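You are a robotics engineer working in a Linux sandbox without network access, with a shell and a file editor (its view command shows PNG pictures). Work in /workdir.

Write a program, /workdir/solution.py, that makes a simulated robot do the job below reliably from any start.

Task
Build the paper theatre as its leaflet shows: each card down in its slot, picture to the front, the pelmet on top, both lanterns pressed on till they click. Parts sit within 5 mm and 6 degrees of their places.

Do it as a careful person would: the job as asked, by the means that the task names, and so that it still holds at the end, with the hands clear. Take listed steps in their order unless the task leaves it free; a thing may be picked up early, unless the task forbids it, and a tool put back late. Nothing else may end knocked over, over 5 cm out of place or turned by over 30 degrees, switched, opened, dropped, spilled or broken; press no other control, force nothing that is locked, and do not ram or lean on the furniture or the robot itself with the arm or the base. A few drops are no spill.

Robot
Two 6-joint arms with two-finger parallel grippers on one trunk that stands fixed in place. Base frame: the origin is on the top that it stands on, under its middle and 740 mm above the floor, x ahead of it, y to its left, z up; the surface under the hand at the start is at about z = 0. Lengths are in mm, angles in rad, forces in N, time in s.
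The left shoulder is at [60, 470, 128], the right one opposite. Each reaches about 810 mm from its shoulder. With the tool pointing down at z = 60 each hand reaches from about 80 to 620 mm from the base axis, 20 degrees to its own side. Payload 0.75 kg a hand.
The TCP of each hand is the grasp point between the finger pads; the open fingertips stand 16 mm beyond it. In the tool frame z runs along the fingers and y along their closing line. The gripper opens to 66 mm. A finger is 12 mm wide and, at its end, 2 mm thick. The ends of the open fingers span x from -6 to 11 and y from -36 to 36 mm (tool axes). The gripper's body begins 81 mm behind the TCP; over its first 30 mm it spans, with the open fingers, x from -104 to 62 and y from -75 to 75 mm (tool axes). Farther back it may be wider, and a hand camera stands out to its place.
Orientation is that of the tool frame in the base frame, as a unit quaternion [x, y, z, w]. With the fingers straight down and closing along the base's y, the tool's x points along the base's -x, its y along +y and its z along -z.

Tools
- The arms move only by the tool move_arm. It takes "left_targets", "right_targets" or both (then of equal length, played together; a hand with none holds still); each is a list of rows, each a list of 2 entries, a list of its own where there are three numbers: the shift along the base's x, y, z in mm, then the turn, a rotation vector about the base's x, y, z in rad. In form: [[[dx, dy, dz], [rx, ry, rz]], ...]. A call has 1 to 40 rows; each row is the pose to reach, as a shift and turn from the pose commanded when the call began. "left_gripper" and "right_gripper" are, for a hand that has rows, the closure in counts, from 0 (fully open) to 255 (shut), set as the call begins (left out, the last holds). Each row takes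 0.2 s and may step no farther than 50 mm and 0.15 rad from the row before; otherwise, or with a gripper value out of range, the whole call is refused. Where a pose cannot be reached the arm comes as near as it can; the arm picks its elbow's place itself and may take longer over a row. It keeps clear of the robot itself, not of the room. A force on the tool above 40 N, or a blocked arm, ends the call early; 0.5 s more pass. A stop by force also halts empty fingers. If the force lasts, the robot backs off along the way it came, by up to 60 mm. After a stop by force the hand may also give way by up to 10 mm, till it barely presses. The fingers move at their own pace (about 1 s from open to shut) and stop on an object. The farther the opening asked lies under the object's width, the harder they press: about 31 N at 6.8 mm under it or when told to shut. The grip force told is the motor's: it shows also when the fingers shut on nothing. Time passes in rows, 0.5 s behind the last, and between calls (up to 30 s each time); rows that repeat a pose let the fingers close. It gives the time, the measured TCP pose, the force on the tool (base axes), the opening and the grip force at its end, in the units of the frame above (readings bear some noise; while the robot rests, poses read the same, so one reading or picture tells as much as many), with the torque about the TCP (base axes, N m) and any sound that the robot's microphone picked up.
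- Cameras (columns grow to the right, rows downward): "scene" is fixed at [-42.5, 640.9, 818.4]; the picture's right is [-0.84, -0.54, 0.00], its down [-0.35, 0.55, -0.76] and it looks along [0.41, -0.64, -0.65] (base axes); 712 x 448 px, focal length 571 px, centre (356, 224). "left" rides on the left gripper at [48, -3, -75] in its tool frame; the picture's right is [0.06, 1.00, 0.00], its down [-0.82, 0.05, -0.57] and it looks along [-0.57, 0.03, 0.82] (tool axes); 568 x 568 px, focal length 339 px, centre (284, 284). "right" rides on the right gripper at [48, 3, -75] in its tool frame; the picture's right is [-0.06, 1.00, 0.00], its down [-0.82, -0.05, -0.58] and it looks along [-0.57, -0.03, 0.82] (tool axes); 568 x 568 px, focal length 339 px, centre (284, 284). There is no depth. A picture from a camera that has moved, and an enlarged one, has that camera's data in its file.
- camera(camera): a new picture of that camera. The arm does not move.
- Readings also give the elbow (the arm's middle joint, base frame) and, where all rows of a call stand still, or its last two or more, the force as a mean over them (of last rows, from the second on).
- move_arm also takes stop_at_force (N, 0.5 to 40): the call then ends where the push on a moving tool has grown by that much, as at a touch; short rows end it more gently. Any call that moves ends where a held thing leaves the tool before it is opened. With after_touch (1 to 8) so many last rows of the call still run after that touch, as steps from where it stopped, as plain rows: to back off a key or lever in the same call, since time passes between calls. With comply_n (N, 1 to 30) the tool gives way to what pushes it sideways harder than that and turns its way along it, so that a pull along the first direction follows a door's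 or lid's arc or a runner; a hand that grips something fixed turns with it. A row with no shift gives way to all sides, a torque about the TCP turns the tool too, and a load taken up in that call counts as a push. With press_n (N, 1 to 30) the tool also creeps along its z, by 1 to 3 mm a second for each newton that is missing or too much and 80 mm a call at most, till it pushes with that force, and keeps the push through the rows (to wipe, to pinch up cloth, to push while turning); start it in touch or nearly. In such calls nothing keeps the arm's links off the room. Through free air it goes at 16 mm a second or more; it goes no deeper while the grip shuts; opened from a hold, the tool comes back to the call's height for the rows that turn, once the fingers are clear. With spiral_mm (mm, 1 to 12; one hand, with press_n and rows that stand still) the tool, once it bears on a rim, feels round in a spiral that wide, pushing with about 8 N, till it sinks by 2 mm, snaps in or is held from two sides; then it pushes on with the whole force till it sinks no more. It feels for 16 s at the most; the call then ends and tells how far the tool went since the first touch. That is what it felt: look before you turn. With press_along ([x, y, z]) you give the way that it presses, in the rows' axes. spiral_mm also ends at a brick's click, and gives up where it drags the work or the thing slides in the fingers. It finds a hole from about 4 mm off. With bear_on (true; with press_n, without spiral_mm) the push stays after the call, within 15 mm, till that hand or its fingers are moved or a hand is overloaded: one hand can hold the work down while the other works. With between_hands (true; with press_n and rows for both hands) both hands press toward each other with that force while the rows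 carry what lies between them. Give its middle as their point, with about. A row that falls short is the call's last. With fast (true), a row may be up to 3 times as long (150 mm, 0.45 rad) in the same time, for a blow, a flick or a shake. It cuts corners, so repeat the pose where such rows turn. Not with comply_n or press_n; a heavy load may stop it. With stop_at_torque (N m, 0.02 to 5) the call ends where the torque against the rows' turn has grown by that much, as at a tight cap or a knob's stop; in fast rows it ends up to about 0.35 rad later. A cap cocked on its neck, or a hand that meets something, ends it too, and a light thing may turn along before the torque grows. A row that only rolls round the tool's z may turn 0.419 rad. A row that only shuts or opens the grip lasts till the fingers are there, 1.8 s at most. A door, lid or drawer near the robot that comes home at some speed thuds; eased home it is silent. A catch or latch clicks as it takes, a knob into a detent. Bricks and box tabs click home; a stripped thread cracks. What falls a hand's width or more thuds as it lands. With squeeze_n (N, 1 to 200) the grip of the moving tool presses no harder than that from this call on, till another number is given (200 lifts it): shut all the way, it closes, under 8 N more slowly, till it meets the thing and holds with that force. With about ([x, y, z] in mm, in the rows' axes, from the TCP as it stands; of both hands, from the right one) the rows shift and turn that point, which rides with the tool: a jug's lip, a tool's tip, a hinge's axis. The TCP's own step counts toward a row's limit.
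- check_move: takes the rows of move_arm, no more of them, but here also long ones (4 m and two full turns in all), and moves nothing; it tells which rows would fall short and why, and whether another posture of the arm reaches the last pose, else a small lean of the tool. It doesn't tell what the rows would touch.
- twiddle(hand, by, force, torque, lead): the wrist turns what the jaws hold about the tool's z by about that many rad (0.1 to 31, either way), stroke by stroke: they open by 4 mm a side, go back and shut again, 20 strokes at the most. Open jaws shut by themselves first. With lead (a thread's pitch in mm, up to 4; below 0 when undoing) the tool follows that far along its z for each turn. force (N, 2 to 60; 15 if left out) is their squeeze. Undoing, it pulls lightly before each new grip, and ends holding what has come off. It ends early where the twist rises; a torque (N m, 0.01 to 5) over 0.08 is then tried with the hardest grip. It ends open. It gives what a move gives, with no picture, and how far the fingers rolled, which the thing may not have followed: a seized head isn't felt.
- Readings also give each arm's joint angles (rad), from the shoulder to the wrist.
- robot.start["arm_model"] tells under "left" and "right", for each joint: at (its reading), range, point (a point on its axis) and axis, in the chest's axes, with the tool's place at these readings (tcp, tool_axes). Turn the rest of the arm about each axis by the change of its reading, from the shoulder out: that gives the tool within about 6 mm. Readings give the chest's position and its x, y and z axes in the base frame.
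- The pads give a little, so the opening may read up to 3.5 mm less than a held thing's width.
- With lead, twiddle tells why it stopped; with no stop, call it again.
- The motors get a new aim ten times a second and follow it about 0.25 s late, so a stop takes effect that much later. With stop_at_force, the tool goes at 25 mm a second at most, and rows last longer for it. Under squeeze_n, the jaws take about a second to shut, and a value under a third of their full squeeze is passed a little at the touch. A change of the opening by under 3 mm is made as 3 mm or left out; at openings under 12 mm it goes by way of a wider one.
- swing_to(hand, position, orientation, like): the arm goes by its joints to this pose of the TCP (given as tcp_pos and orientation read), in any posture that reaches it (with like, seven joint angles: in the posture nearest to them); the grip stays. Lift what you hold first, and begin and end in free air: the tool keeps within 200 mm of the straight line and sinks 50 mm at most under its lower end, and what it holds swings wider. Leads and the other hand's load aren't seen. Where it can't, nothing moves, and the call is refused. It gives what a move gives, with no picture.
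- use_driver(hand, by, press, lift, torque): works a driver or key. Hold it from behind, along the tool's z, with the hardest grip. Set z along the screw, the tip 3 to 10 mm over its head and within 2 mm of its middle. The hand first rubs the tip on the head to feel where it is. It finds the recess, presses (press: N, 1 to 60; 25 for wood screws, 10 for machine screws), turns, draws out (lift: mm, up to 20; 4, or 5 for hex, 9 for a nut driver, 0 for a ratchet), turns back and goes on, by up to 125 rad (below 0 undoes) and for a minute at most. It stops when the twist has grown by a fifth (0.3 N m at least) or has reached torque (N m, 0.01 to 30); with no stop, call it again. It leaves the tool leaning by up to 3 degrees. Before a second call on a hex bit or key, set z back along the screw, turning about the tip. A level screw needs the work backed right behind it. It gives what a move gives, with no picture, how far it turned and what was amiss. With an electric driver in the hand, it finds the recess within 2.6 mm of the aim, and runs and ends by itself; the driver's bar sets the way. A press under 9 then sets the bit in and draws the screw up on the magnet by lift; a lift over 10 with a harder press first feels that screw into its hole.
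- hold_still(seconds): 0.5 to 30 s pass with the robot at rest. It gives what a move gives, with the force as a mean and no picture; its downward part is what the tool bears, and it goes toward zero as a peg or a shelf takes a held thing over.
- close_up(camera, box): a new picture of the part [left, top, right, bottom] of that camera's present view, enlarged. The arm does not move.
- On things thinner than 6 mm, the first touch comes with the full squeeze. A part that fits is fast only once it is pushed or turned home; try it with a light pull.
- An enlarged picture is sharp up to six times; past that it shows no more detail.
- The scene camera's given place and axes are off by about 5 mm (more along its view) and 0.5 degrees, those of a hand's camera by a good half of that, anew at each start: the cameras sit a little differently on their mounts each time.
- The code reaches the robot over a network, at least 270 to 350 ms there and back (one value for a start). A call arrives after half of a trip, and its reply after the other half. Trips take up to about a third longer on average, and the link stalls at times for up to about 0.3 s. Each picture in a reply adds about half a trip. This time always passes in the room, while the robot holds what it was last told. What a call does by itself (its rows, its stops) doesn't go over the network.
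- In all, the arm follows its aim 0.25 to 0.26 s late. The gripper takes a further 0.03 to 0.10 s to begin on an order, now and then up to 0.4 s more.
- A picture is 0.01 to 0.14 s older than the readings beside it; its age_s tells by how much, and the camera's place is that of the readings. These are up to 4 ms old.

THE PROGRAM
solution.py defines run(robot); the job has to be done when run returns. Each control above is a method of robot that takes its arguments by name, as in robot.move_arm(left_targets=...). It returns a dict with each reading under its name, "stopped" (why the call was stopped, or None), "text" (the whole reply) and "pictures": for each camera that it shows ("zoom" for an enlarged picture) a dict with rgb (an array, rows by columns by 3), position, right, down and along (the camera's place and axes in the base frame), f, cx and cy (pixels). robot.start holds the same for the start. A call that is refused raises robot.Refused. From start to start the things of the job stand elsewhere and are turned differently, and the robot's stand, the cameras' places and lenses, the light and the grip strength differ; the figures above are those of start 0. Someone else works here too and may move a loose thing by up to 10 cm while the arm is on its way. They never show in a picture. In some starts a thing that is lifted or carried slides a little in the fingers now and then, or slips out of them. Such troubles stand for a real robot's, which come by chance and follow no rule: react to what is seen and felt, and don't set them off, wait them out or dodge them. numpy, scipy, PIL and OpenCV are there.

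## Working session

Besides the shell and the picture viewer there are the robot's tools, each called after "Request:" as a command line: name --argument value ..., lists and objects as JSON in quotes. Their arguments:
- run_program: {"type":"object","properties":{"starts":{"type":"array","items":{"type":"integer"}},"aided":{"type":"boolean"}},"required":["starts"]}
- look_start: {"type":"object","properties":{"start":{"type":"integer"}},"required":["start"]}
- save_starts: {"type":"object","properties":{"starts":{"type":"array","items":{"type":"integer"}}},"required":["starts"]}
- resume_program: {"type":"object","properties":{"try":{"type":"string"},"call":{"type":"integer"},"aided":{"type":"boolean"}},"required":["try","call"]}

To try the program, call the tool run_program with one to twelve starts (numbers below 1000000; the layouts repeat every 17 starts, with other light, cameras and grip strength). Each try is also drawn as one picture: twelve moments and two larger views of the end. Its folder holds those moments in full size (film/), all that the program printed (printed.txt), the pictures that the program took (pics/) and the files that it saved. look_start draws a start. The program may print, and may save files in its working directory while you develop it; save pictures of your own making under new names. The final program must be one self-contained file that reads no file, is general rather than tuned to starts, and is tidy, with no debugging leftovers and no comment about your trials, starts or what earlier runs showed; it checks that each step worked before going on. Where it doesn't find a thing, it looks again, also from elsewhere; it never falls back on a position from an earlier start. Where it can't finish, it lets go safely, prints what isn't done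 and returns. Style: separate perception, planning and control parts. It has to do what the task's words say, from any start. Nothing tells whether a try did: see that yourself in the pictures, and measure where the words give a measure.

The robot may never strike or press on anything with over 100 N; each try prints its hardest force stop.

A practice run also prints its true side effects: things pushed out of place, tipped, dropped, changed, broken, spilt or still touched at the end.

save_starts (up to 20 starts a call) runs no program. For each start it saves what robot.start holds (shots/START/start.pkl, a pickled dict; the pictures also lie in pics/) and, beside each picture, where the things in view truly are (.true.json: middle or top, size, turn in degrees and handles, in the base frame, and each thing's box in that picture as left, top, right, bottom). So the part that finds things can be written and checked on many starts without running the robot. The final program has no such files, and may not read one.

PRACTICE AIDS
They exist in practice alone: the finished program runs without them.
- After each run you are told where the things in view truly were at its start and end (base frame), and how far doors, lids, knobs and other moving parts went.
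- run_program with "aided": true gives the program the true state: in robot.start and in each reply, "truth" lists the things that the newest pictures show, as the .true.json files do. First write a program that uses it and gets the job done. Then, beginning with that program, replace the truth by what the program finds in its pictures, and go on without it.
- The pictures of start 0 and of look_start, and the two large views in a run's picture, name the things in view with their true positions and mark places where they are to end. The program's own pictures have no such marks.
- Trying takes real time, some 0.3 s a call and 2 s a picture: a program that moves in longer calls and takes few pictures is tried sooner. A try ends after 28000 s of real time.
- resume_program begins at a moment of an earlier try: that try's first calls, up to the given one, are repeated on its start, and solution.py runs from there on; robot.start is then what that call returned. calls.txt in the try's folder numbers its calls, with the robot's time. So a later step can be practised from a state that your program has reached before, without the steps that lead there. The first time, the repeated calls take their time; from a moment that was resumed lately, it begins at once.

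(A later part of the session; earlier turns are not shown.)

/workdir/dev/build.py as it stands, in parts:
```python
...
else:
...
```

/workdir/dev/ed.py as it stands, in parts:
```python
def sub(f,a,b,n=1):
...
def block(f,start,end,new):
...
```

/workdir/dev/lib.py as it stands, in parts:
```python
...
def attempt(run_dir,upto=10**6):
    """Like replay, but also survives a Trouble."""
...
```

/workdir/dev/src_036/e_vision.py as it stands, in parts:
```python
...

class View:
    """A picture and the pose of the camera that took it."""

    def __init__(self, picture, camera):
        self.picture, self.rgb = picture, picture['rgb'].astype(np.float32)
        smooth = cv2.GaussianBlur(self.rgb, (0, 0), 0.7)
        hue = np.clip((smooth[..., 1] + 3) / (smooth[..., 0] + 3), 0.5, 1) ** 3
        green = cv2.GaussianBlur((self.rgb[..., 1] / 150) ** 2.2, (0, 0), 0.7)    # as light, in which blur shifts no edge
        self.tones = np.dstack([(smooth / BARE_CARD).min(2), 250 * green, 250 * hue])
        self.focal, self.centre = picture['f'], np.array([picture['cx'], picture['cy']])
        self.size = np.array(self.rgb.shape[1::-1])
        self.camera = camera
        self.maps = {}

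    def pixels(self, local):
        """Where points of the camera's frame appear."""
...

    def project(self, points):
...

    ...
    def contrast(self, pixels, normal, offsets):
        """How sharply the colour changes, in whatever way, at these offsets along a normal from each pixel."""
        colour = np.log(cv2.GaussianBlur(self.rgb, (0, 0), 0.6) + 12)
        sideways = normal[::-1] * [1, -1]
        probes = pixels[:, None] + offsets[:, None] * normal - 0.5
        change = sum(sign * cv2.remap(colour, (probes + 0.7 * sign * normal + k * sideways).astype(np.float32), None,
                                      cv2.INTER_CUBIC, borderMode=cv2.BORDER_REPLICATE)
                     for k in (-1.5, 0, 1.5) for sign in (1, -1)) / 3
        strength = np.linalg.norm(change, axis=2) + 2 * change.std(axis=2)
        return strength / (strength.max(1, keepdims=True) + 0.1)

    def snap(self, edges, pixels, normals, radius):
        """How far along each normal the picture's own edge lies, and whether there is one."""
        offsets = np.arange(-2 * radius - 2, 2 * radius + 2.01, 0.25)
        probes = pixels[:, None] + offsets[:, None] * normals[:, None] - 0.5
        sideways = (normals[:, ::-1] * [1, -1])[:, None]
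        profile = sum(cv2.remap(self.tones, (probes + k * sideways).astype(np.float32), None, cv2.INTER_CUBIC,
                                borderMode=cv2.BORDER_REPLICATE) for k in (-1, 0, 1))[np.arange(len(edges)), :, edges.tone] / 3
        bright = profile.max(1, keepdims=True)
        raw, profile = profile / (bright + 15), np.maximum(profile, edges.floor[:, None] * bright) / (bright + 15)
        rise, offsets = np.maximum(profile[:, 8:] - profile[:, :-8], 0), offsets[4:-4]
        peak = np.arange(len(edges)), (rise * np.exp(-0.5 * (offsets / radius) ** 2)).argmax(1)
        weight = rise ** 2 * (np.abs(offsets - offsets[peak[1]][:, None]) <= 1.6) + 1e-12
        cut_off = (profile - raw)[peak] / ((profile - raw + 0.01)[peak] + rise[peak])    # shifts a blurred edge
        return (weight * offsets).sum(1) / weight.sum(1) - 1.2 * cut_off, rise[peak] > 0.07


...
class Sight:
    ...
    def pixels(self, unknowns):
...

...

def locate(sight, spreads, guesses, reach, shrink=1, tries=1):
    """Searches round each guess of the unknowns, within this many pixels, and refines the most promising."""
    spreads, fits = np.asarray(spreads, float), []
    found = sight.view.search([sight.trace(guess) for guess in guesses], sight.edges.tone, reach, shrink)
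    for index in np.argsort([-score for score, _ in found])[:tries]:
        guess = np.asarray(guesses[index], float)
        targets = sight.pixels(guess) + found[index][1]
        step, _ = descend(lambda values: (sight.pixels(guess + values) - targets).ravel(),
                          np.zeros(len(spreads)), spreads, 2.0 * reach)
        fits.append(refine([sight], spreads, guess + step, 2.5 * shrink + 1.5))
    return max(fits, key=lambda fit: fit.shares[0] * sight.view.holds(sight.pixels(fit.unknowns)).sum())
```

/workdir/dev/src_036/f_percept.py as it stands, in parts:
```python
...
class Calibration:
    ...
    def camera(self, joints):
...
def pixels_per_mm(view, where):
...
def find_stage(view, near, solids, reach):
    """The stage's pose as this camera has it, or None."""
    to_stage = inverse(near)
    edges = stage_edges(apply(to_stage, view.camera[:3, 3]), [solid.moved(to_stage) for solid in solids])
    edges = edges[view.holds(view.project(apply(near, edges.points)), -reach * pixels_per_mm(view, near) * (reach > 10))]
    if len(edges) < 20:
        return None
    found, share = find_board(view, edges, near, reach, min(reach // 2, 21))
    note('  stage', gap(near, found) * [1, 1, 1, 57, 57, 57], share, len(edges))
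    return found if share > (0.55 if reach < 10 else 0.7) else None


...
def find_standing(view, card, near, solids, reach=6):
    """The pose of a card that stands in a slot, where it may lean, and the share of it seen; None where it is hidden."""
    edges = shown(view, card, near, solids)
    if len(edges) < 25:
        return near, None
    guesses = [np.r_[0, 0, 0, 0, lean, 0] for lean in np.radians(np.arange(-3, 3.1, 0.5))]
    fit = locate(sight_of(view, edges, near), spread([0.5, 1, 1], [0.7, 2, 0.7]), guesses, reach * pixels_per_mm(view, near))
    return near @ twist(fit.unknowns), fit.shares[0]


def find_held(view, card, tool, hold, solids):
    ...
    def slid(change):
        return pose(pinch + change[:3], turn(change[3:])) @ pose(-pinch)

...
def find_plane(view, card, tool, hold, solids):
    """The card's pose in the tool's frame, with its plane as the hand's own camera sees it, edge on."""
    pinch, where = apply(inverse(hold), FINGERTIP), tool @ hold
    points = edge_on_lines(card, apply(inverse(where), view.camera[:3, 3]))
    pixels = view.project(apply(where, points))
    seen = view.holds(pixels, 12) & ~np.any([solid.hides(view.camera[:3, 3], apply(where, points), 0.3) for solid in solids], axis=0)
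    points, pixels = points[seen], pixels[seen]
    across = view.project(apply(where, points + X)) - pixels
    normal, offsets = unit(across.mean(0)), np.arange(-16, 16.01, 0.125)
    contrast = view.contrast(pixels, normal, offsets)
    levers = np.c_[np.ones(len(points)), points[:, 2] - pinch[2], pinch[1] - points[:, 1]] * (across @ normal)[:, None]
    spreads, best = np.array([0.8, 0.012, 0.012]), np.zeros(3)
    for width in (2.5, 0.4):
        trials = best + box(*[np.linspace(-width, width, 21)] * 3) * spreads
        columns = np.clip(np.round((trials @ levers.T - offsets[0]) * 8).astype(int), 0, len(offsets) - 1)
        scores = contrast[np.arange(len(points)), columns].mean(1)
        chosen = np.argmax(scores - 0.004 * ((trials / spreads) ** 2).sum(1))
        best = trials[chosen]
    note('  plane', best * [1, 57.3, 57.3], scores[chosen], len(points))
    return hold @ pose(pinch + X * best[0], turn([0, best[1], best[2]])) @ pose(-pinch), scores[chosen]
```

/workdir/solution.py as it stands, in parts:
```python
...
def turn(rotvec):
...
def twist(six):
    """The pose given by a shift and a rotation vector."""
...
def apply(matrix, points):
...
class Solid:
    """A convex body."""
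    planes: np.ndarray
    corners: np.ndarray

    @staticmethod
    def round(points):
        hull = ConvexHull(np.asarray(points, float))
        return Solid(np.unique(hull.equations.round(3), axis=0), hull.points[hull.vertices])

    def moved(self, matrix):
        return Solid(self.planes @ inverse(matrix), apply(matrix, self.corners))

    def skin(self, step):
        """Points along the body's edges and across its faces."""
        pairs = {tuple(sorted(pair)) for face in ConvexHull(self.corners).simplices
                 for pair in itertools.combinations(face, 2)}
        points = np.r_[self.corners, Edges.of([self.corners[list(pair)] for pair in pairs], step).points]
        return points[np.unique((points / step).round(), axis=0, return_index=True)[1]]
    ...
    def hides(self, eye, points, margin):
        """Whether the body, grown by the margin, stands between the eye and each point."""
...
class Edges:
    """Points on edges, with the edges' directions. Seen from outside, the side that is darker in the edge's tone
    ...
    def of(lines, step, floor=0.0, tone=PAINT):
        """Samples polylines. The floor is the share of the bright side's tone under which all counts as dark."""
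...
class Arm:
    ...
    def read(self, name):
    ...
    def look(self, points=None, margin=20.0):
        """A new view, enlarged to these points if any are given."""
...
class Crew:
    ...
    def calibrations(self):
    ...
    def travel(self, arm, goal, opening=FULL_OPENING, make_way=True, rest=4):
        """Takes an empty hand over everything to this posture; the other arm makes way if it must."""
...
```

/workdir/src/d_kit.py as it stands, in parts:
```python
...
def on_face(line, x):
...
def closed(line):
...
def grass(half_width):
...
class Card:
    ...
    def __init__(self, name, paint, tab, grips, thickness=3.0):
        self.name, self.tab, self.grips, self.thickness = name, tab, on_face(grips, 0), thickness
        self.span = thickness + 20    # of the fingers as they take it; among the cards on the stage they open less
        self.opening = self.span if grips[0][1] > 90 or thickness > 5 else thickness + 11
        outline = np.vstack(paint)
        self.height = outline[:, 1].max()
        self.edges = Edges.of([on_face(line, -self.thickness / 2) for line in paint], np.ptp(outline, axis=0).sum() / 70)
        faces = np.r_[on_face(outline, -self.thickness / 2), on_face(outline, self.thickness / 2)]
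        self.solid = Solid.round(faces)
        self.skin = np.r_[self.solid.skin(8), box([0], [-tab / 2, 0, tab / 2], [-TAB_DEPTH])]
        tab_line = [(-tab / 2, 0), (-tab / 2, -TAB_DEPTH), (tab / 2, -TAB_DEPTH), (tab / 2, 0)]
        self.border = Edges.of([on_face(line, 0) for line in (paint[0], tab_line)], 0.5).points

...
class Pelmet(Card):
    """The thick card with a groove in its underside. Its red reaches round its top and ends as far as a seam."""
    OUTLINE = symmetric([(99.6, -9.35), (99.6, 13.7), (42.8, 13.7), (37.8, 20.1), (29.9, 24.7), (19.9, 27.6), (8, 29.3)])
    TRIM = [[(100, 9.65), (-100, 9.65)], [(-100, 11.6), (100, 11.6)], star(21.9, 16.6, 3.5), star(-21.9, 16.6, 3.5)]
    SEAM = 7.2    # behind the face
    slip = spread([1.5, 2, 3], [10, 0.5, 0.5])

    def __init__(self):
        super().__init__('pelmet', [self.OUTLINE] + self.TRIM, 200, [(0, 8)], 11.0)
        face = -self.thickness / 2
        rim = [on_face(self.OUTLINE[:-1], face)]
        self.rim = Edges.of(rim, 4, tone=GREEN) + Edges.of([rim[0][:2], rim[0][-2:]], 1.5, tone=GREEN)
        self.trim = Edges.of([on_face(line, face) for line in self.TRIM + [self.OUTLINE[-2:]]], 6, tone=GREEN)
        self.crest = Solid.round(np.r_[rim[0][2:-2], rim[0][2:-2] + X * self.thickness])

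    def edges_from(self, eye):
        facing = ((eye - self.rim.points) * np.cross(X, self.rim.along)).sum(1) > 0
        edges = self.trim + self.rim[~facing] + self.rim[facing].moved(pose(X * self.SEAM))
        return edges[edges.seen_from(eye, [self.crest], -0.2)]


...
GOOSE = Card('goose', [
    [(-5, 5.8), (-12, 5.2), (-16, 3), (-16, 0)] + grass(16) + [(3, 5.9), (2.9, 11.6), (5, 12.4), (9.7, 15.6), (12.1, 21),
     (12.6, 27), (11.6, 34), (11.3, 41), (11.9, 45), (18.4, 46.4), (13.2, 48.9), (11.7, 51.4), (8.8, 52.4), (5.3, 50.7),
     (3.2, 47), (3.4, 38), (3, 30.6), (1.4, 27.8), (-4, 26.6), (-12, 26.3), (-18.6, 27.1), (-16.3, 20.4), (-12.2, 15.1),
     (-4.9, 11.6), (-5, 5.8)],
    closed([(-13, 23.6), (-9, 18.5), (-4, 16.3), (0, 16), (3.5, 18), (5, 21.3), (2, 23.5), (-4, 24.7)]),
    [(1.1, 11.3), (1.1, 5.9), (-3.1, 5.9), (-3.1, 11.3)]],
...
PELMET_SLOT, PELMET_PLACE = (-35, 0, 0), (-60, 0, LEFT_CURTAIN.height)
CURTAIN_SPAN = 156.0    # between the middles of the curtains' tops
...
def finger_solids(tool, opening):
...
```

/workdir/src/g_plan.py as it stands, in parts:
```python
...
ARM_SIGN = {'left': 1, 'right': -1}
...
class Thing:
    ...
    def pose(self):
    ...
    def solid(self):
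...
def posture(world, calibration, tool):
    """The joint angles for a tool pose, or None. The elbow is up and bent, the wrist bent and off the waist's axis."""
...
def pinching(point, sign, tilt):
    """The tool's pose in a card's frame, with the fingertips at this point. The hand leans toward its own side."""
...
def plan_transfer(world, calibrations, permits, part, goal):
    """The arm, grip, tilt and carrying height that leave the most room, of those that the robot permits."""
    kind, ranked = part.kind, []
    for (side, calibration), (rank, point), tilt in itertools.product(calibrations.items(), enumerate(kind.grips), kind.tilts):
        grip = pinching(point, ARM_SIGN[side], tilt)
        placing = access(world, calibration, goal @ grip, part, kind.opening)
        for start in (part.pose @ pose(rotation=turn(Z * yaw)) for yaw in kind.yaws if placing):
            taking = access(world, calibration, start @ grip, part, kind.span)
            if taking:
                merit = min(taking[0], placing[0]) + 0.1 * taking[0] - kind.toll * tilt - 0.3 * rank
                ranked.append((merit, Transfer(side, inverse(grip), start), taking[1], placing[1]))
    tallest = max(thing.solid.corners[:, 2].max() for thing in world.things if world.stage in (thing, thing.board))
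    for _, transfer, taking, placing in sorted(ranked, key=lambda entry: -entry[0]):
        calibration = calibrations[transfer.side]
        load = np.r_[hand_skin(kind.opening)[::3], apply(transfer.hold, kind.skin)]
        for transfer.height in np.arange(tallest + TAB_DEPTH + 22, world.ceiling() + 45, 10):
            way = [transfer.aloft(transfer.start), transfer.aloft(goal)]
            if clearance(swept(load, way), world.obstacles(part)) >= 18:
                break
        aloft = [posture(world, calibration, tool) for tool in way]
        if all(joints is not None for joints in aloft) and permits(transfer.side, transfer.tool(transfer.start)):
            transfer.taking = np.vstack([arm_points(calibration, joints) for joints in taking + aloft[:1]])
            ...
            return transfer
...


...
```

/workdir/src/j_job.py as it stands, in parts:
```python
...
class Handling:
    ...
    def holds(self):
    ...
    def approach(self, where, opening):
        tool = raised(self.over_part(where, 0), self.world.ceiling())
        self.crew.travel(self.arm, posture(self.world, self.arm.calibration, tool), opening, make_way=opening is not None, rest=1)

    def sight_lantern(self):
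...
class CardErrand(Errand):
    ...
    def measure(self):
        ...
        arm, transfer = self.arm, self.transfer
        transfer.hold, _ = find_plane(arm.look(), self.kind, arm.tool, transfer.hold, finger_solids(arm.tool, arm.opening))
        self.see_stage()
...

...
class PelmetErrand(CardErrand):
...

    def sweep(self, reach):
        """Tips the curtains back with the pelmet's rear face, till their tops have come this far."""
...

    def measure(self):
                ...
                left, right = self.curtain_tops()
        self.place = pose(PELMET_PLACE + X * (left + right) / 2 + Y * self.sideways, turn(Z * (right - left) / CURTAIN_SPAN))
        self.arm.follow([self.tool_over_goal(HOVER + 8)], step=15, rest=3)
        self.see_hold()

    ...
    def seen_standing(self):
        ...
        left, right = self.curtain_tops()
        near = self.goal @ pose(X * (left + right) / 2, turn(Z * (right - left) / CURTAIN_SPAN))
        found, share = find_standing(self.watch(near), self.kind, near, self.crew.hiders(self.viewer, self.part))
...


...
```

```bash
cd /workdir && cat > /tmp/e.py <<'E'
exec(open('dev/ed.py').read())
sub('d_kit.py',"""        self.edges = Edges.of([on_face(line, -self.thickness / 2) for line in paint], np.ptp(outline, axis=0).sum() / 70)
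        faces = np.r_[on_face(outline, -self.thickness / 2), on_face(outline, self.thickness / 2)]
        self.solid = Solid.round(faces)
""","""        self.edges = Edges.of([on_face(line, -thickness / 2) for line in paint], np.ptp(outline, axis=0).sum() / 70)
        self.solid = Solid.round(np.r_[on_face(outline, -thickness / 2), on_face(outline, thickness / 2)])
""")
sub('d_kit.py',"(37.8, 20.1), (29.9, 24.7), (19.9, 27.6), (8, 29.3)])","(37.8, 20.1), (29.9, 24.7), (19.9, 27.6),\n                         (8, 29.3)])")
block('d_kit.py',"    [(-5, 5.8), (-12, 5.2)","    closed([(-13, 23.6)","""    [(-5, 5.8), (-12, 5.2), (-16, 3), (-16, 0)] + grass(16) + [
        (3, 5.9), (2.9, 11.6), (5, 12.4), (9.7, 15.6), (12.1, 21), (12.6, 27), (11.6, 34), (11.3, 41), (11.9, 45),
        (18.4, 46.4), (13.2, 48.9), (11.7, 51.4), (8.8, 52.4), (5.3, 50.7), (3.2, 47), (3.4, 38), (3, 30.6),
        (1.4, 27.8), (-4, 26.6), (-12, 26.3), (-18.6, 27.1), (-16.3, 20.4), (-12.2, 15.1), (-4.9, 11.6), (-5, 5.8)],
""")
sub('e_vision.py',"""        green = cv2.GaussianBlur((self.rgb[..., 1] / 150) ** 2.2, (0, 0), 0.7)    # as light, in which blur shifts no edge
""","""        light = (self.rgb[..., 1] / 150) ** 2.2    # in linear light, blur shifts no edge
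        green = cv2.GaussianBlur(light, (0, 0), 0.7)
""")
sub('e_vision.py',"""        profile = sum(cv2.remap(self.tones, (probes + k * sideways).astype(np.float32), None, cv2.INTER_CUBIC,
                                borderMode=cv2.BORDER_REPLICATE) for k in (-1, 0, 1))[np.arange(len(edges)), :, edges.tone] / 3
""","""        profiles = sum(sample(self.tones, probes + k * sideways) for k in (-1, 0, 1)) / 3
        profile = profiles[np.arange(len(edges)), :, edges.tone]
""")
sub('e_vision.py',"""        change = sum(sign * cv2.remap(colour, (probes + 0.7 * sign * normal + k * sideways).astype(np.float32), None,
                                      cv2.INTER_CUBIC, borderMode=cv2.BORDER_REPLICATE)
""","""        change = sum(sign * sample(colour, probes + 0.7 * sign * normal + k * sideways)
""")
sub('e_vision.py',"class View:","""def sample(image, pixels):
    return cv2.remap(image, pixels.astype(np.float32), None, cv2.INTER_CUBIC, borderMode=cv2.BORDER_REPLICATE)


class View:""")
sub('f_percept.py',"""    edges = edges[view.holds(view.project(apply(near, edges.points)), -reach * pixels_per_mm(view, near) * (reach > 10))]
""","""    beyond_border = reach * pixels_per_mm(view, near) * (reach > 10)
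    edges = edges[view.holds(view.project(apply(near, edges.points)), -beyond_border)]
""")
sub('f_percept.py',"The pose of a card that stands in a slot, where it may lean, and the share of it seen; None where it is hidden.","The pose of a card in a slot, where it may lean, and the share of it seen; None where it is hidden.")
sub('f_percept.py',"""guesses, reach * pixels_per_mm(view, near))
    return near @ twist(fit.unknowns), fit.shares[0]""","""guesses,
                 reach * pixels_per_mm(view, near))
    return near @ twist(fit.unknowns), fit.shares[0]""")
sub('f_percept.py',"""    seen = view.holds(pixels, 12) & ~np.any([solid.hides(view.camera[:3, 3], apply(where, points), 0.3) for solid in solids], axis=0)
""","""    hidden = np.any([solid.hides(view.camera[:3, 3], apply(where, points), 0.3) for solid in solids], axis=0)
    seen = view.holds(pixels, 12) & ~hidden
""")
sub('f_percept.py',"pose(-pinch), scores[chosen]","pose(-pinch)")
sub('j_job.py',"transfer.hold, _ = find_plane(arm.look(), self.kind, arm.tool, transfer.hold, finger_solids(arm.tool, arm.opening))","fingers = finger_solids(arm.tool, arm.opening)\n        transfer.hold = find_plane(arm.look(), self.kind, arm.tool, transfer.hold, fingers)")
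sub('g_plan.py',"""    for (side, calibration), (rank, point), tilt in itertools.product(calibrations.items(), enumerate(kind.grips), kind.tilts):
        grip = pinching(point, ARM_SIGN[side], tilt)
""","""    for side, (rank, point), tilt in itertools.product(calibrations, enumerate(kind.grips), kind.tilts):
        calibration, grip = calibrations[side], pinching(point, ARM_SIGN[side], tilt)
""")
sub('j_job.py',"""        self.crew.travel(self.arm, posture(self.world, self.arm.calibration, tool), opening, make_way=opening is not None, rest=1)
""","""        goal = posture(self.world, self.arm.calibration, tool)
        self.crew.travel(self.arm, goal, opening, make_way=opening is not None, rest=1)
""")
sub('j_job.py',"""        self.place = pose(PELMET_PLACE + X * (left + right) / 2 + Y * self.sideways, turn(Z * (right - left) / CURTAIN_SPAN))
""","""        self.place = pose(PELMET_PLACE + Y * self.sideways) @ self.across_tops(left, right)
""")
sub('j_job.py',"near = self.goal @ pose(X * (left + right) / 2, turn(Z * (right - left) / CURTAIN_SPAN))","near = self.goal @ self.across_tops(left, right)")
sub('j_job.py',"    def sweep(self, reach):",'''    @staticmethod
    def across_tops(left, right):
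        """How the pelmet is shifted and turned on curtains whose tops stand this far behind their slots."""
        return pose(X * (left + right) / 2, turn(Z * (right - left) / CURTAIN_SPAN))

    def sweep(self, reach):''')
E
python3 /tmp/e.py; python3 dev/build.py final; awk 'length>120' solution.py; python3 dev/undefined.py | grep -v "unused local"; grep -n "note\|trace[b]ack" solution.py; python3 -m pyflakes solution.py 2>&1 | head; grep -n "misfits\b" solution.py
```

```text
2249 lines
unused run
longest line 120 0 over 120
python3.13: No module named pyflakes
627:        def misfits(values):
633:        best = least_squares(lambda values: np.r_[misfits(values)[1].ravel(), values], np.zeros(21), ftol=1e-4).x
634:        board, misfit = misfits(best)
1609:            stage, misfits = calibration.learn_arm(sightings, stage)
1610:            if misfits.max() > 25:
```

```bash
cd /workdir && cat > /tmp/a.py <<'E'
exec(open('dev/lib.py').read())
b=attempt('runs/035_start57',330)
print(len(_LOG)); print('\n'.join(l[:120] for l in _NOTES if 'placed' in l or 'FAULT' in l or 'sighted' in l or 'calibrate' in l))
E
time python3 /tmp/a.py 2>&1 | tail -14; cp -r src dev/src_037; python3 dev/build.py
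```

```text
    self.own_view = self.arm.look()
                    ~~~~~~~~~~~~~^^
  File "/workdir/src/h_control.py", line 71, in look
    return View(self.link.call('camera', camera=self.side)['pictures'][self.side], camera)
                ~~~~~~~~~~~~~~^^^^^^^^^^^^^^^^^^^^^^^^^^^^
  File "/workdir/src/h_control.py", line 19, in call
    reply = getattr(self.robot, name)(**arguments)
  File "<string>", line 47, in call
AssertionError: (70, 'move_arm', 'camera')

70
[17] calibrate right [ 298.61 -163.29   22.  ] [3.15 3.72 2.45 2.83 1.77 2.63 2.69]
[32] calibrate left [ 297.64 -165.33   22.  ] [7.57 4.34 4.72 2.7  7.02 2.9  6.33]
[44]   sighted [ 0.37 -0.5   0.  ] 0.90
2363 lines
real	0m17.116s
user	0m15.803s
sys	0m1.031s
```

```bash
cd /workdir && cat > /tmp/a.py <<'E'
exec(open('dev/lib.py').read())
exec(open('dev/xdrop.py').read())
b=attempt('runs/036_start5',330)
print(len(_LOG)); print('\n'.join(l[:120] for l in _NOTES if 'placed' in l or 'FAULT' in l or 'sighted' in l or 'calibrate' in l))
E
time python3 /tmp/a.py 2>&1 | tail -14; grep -c "" runs/036_start5/calls.txt
```

```text
The theatre is built.
198
[18] calibrate right [247.31 -64.82  22.  ] [3.22 2.43 4.24 1.97 2.22 3.1  3.86]
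[35] calibrate left [241.35 -63.06  22.  ] [4.51 4.71 6.43 5.09 6.84 5.02 5.4 ]
[47]   sighted [ 0.19 -0.55  0.  ] 0.70
[96]   sighted [-0.08 -0.5   0.  ] 0.83
[112] FAULT dropped on purpose 
[125]   sighted [ 1.44 -0.5   0.  ] 0.84
[156]   sighted [-0.77  0.23  0.  ] 0.95
198
real	0m30.865s
user	0m28.733s
sys	0m1.707s
```

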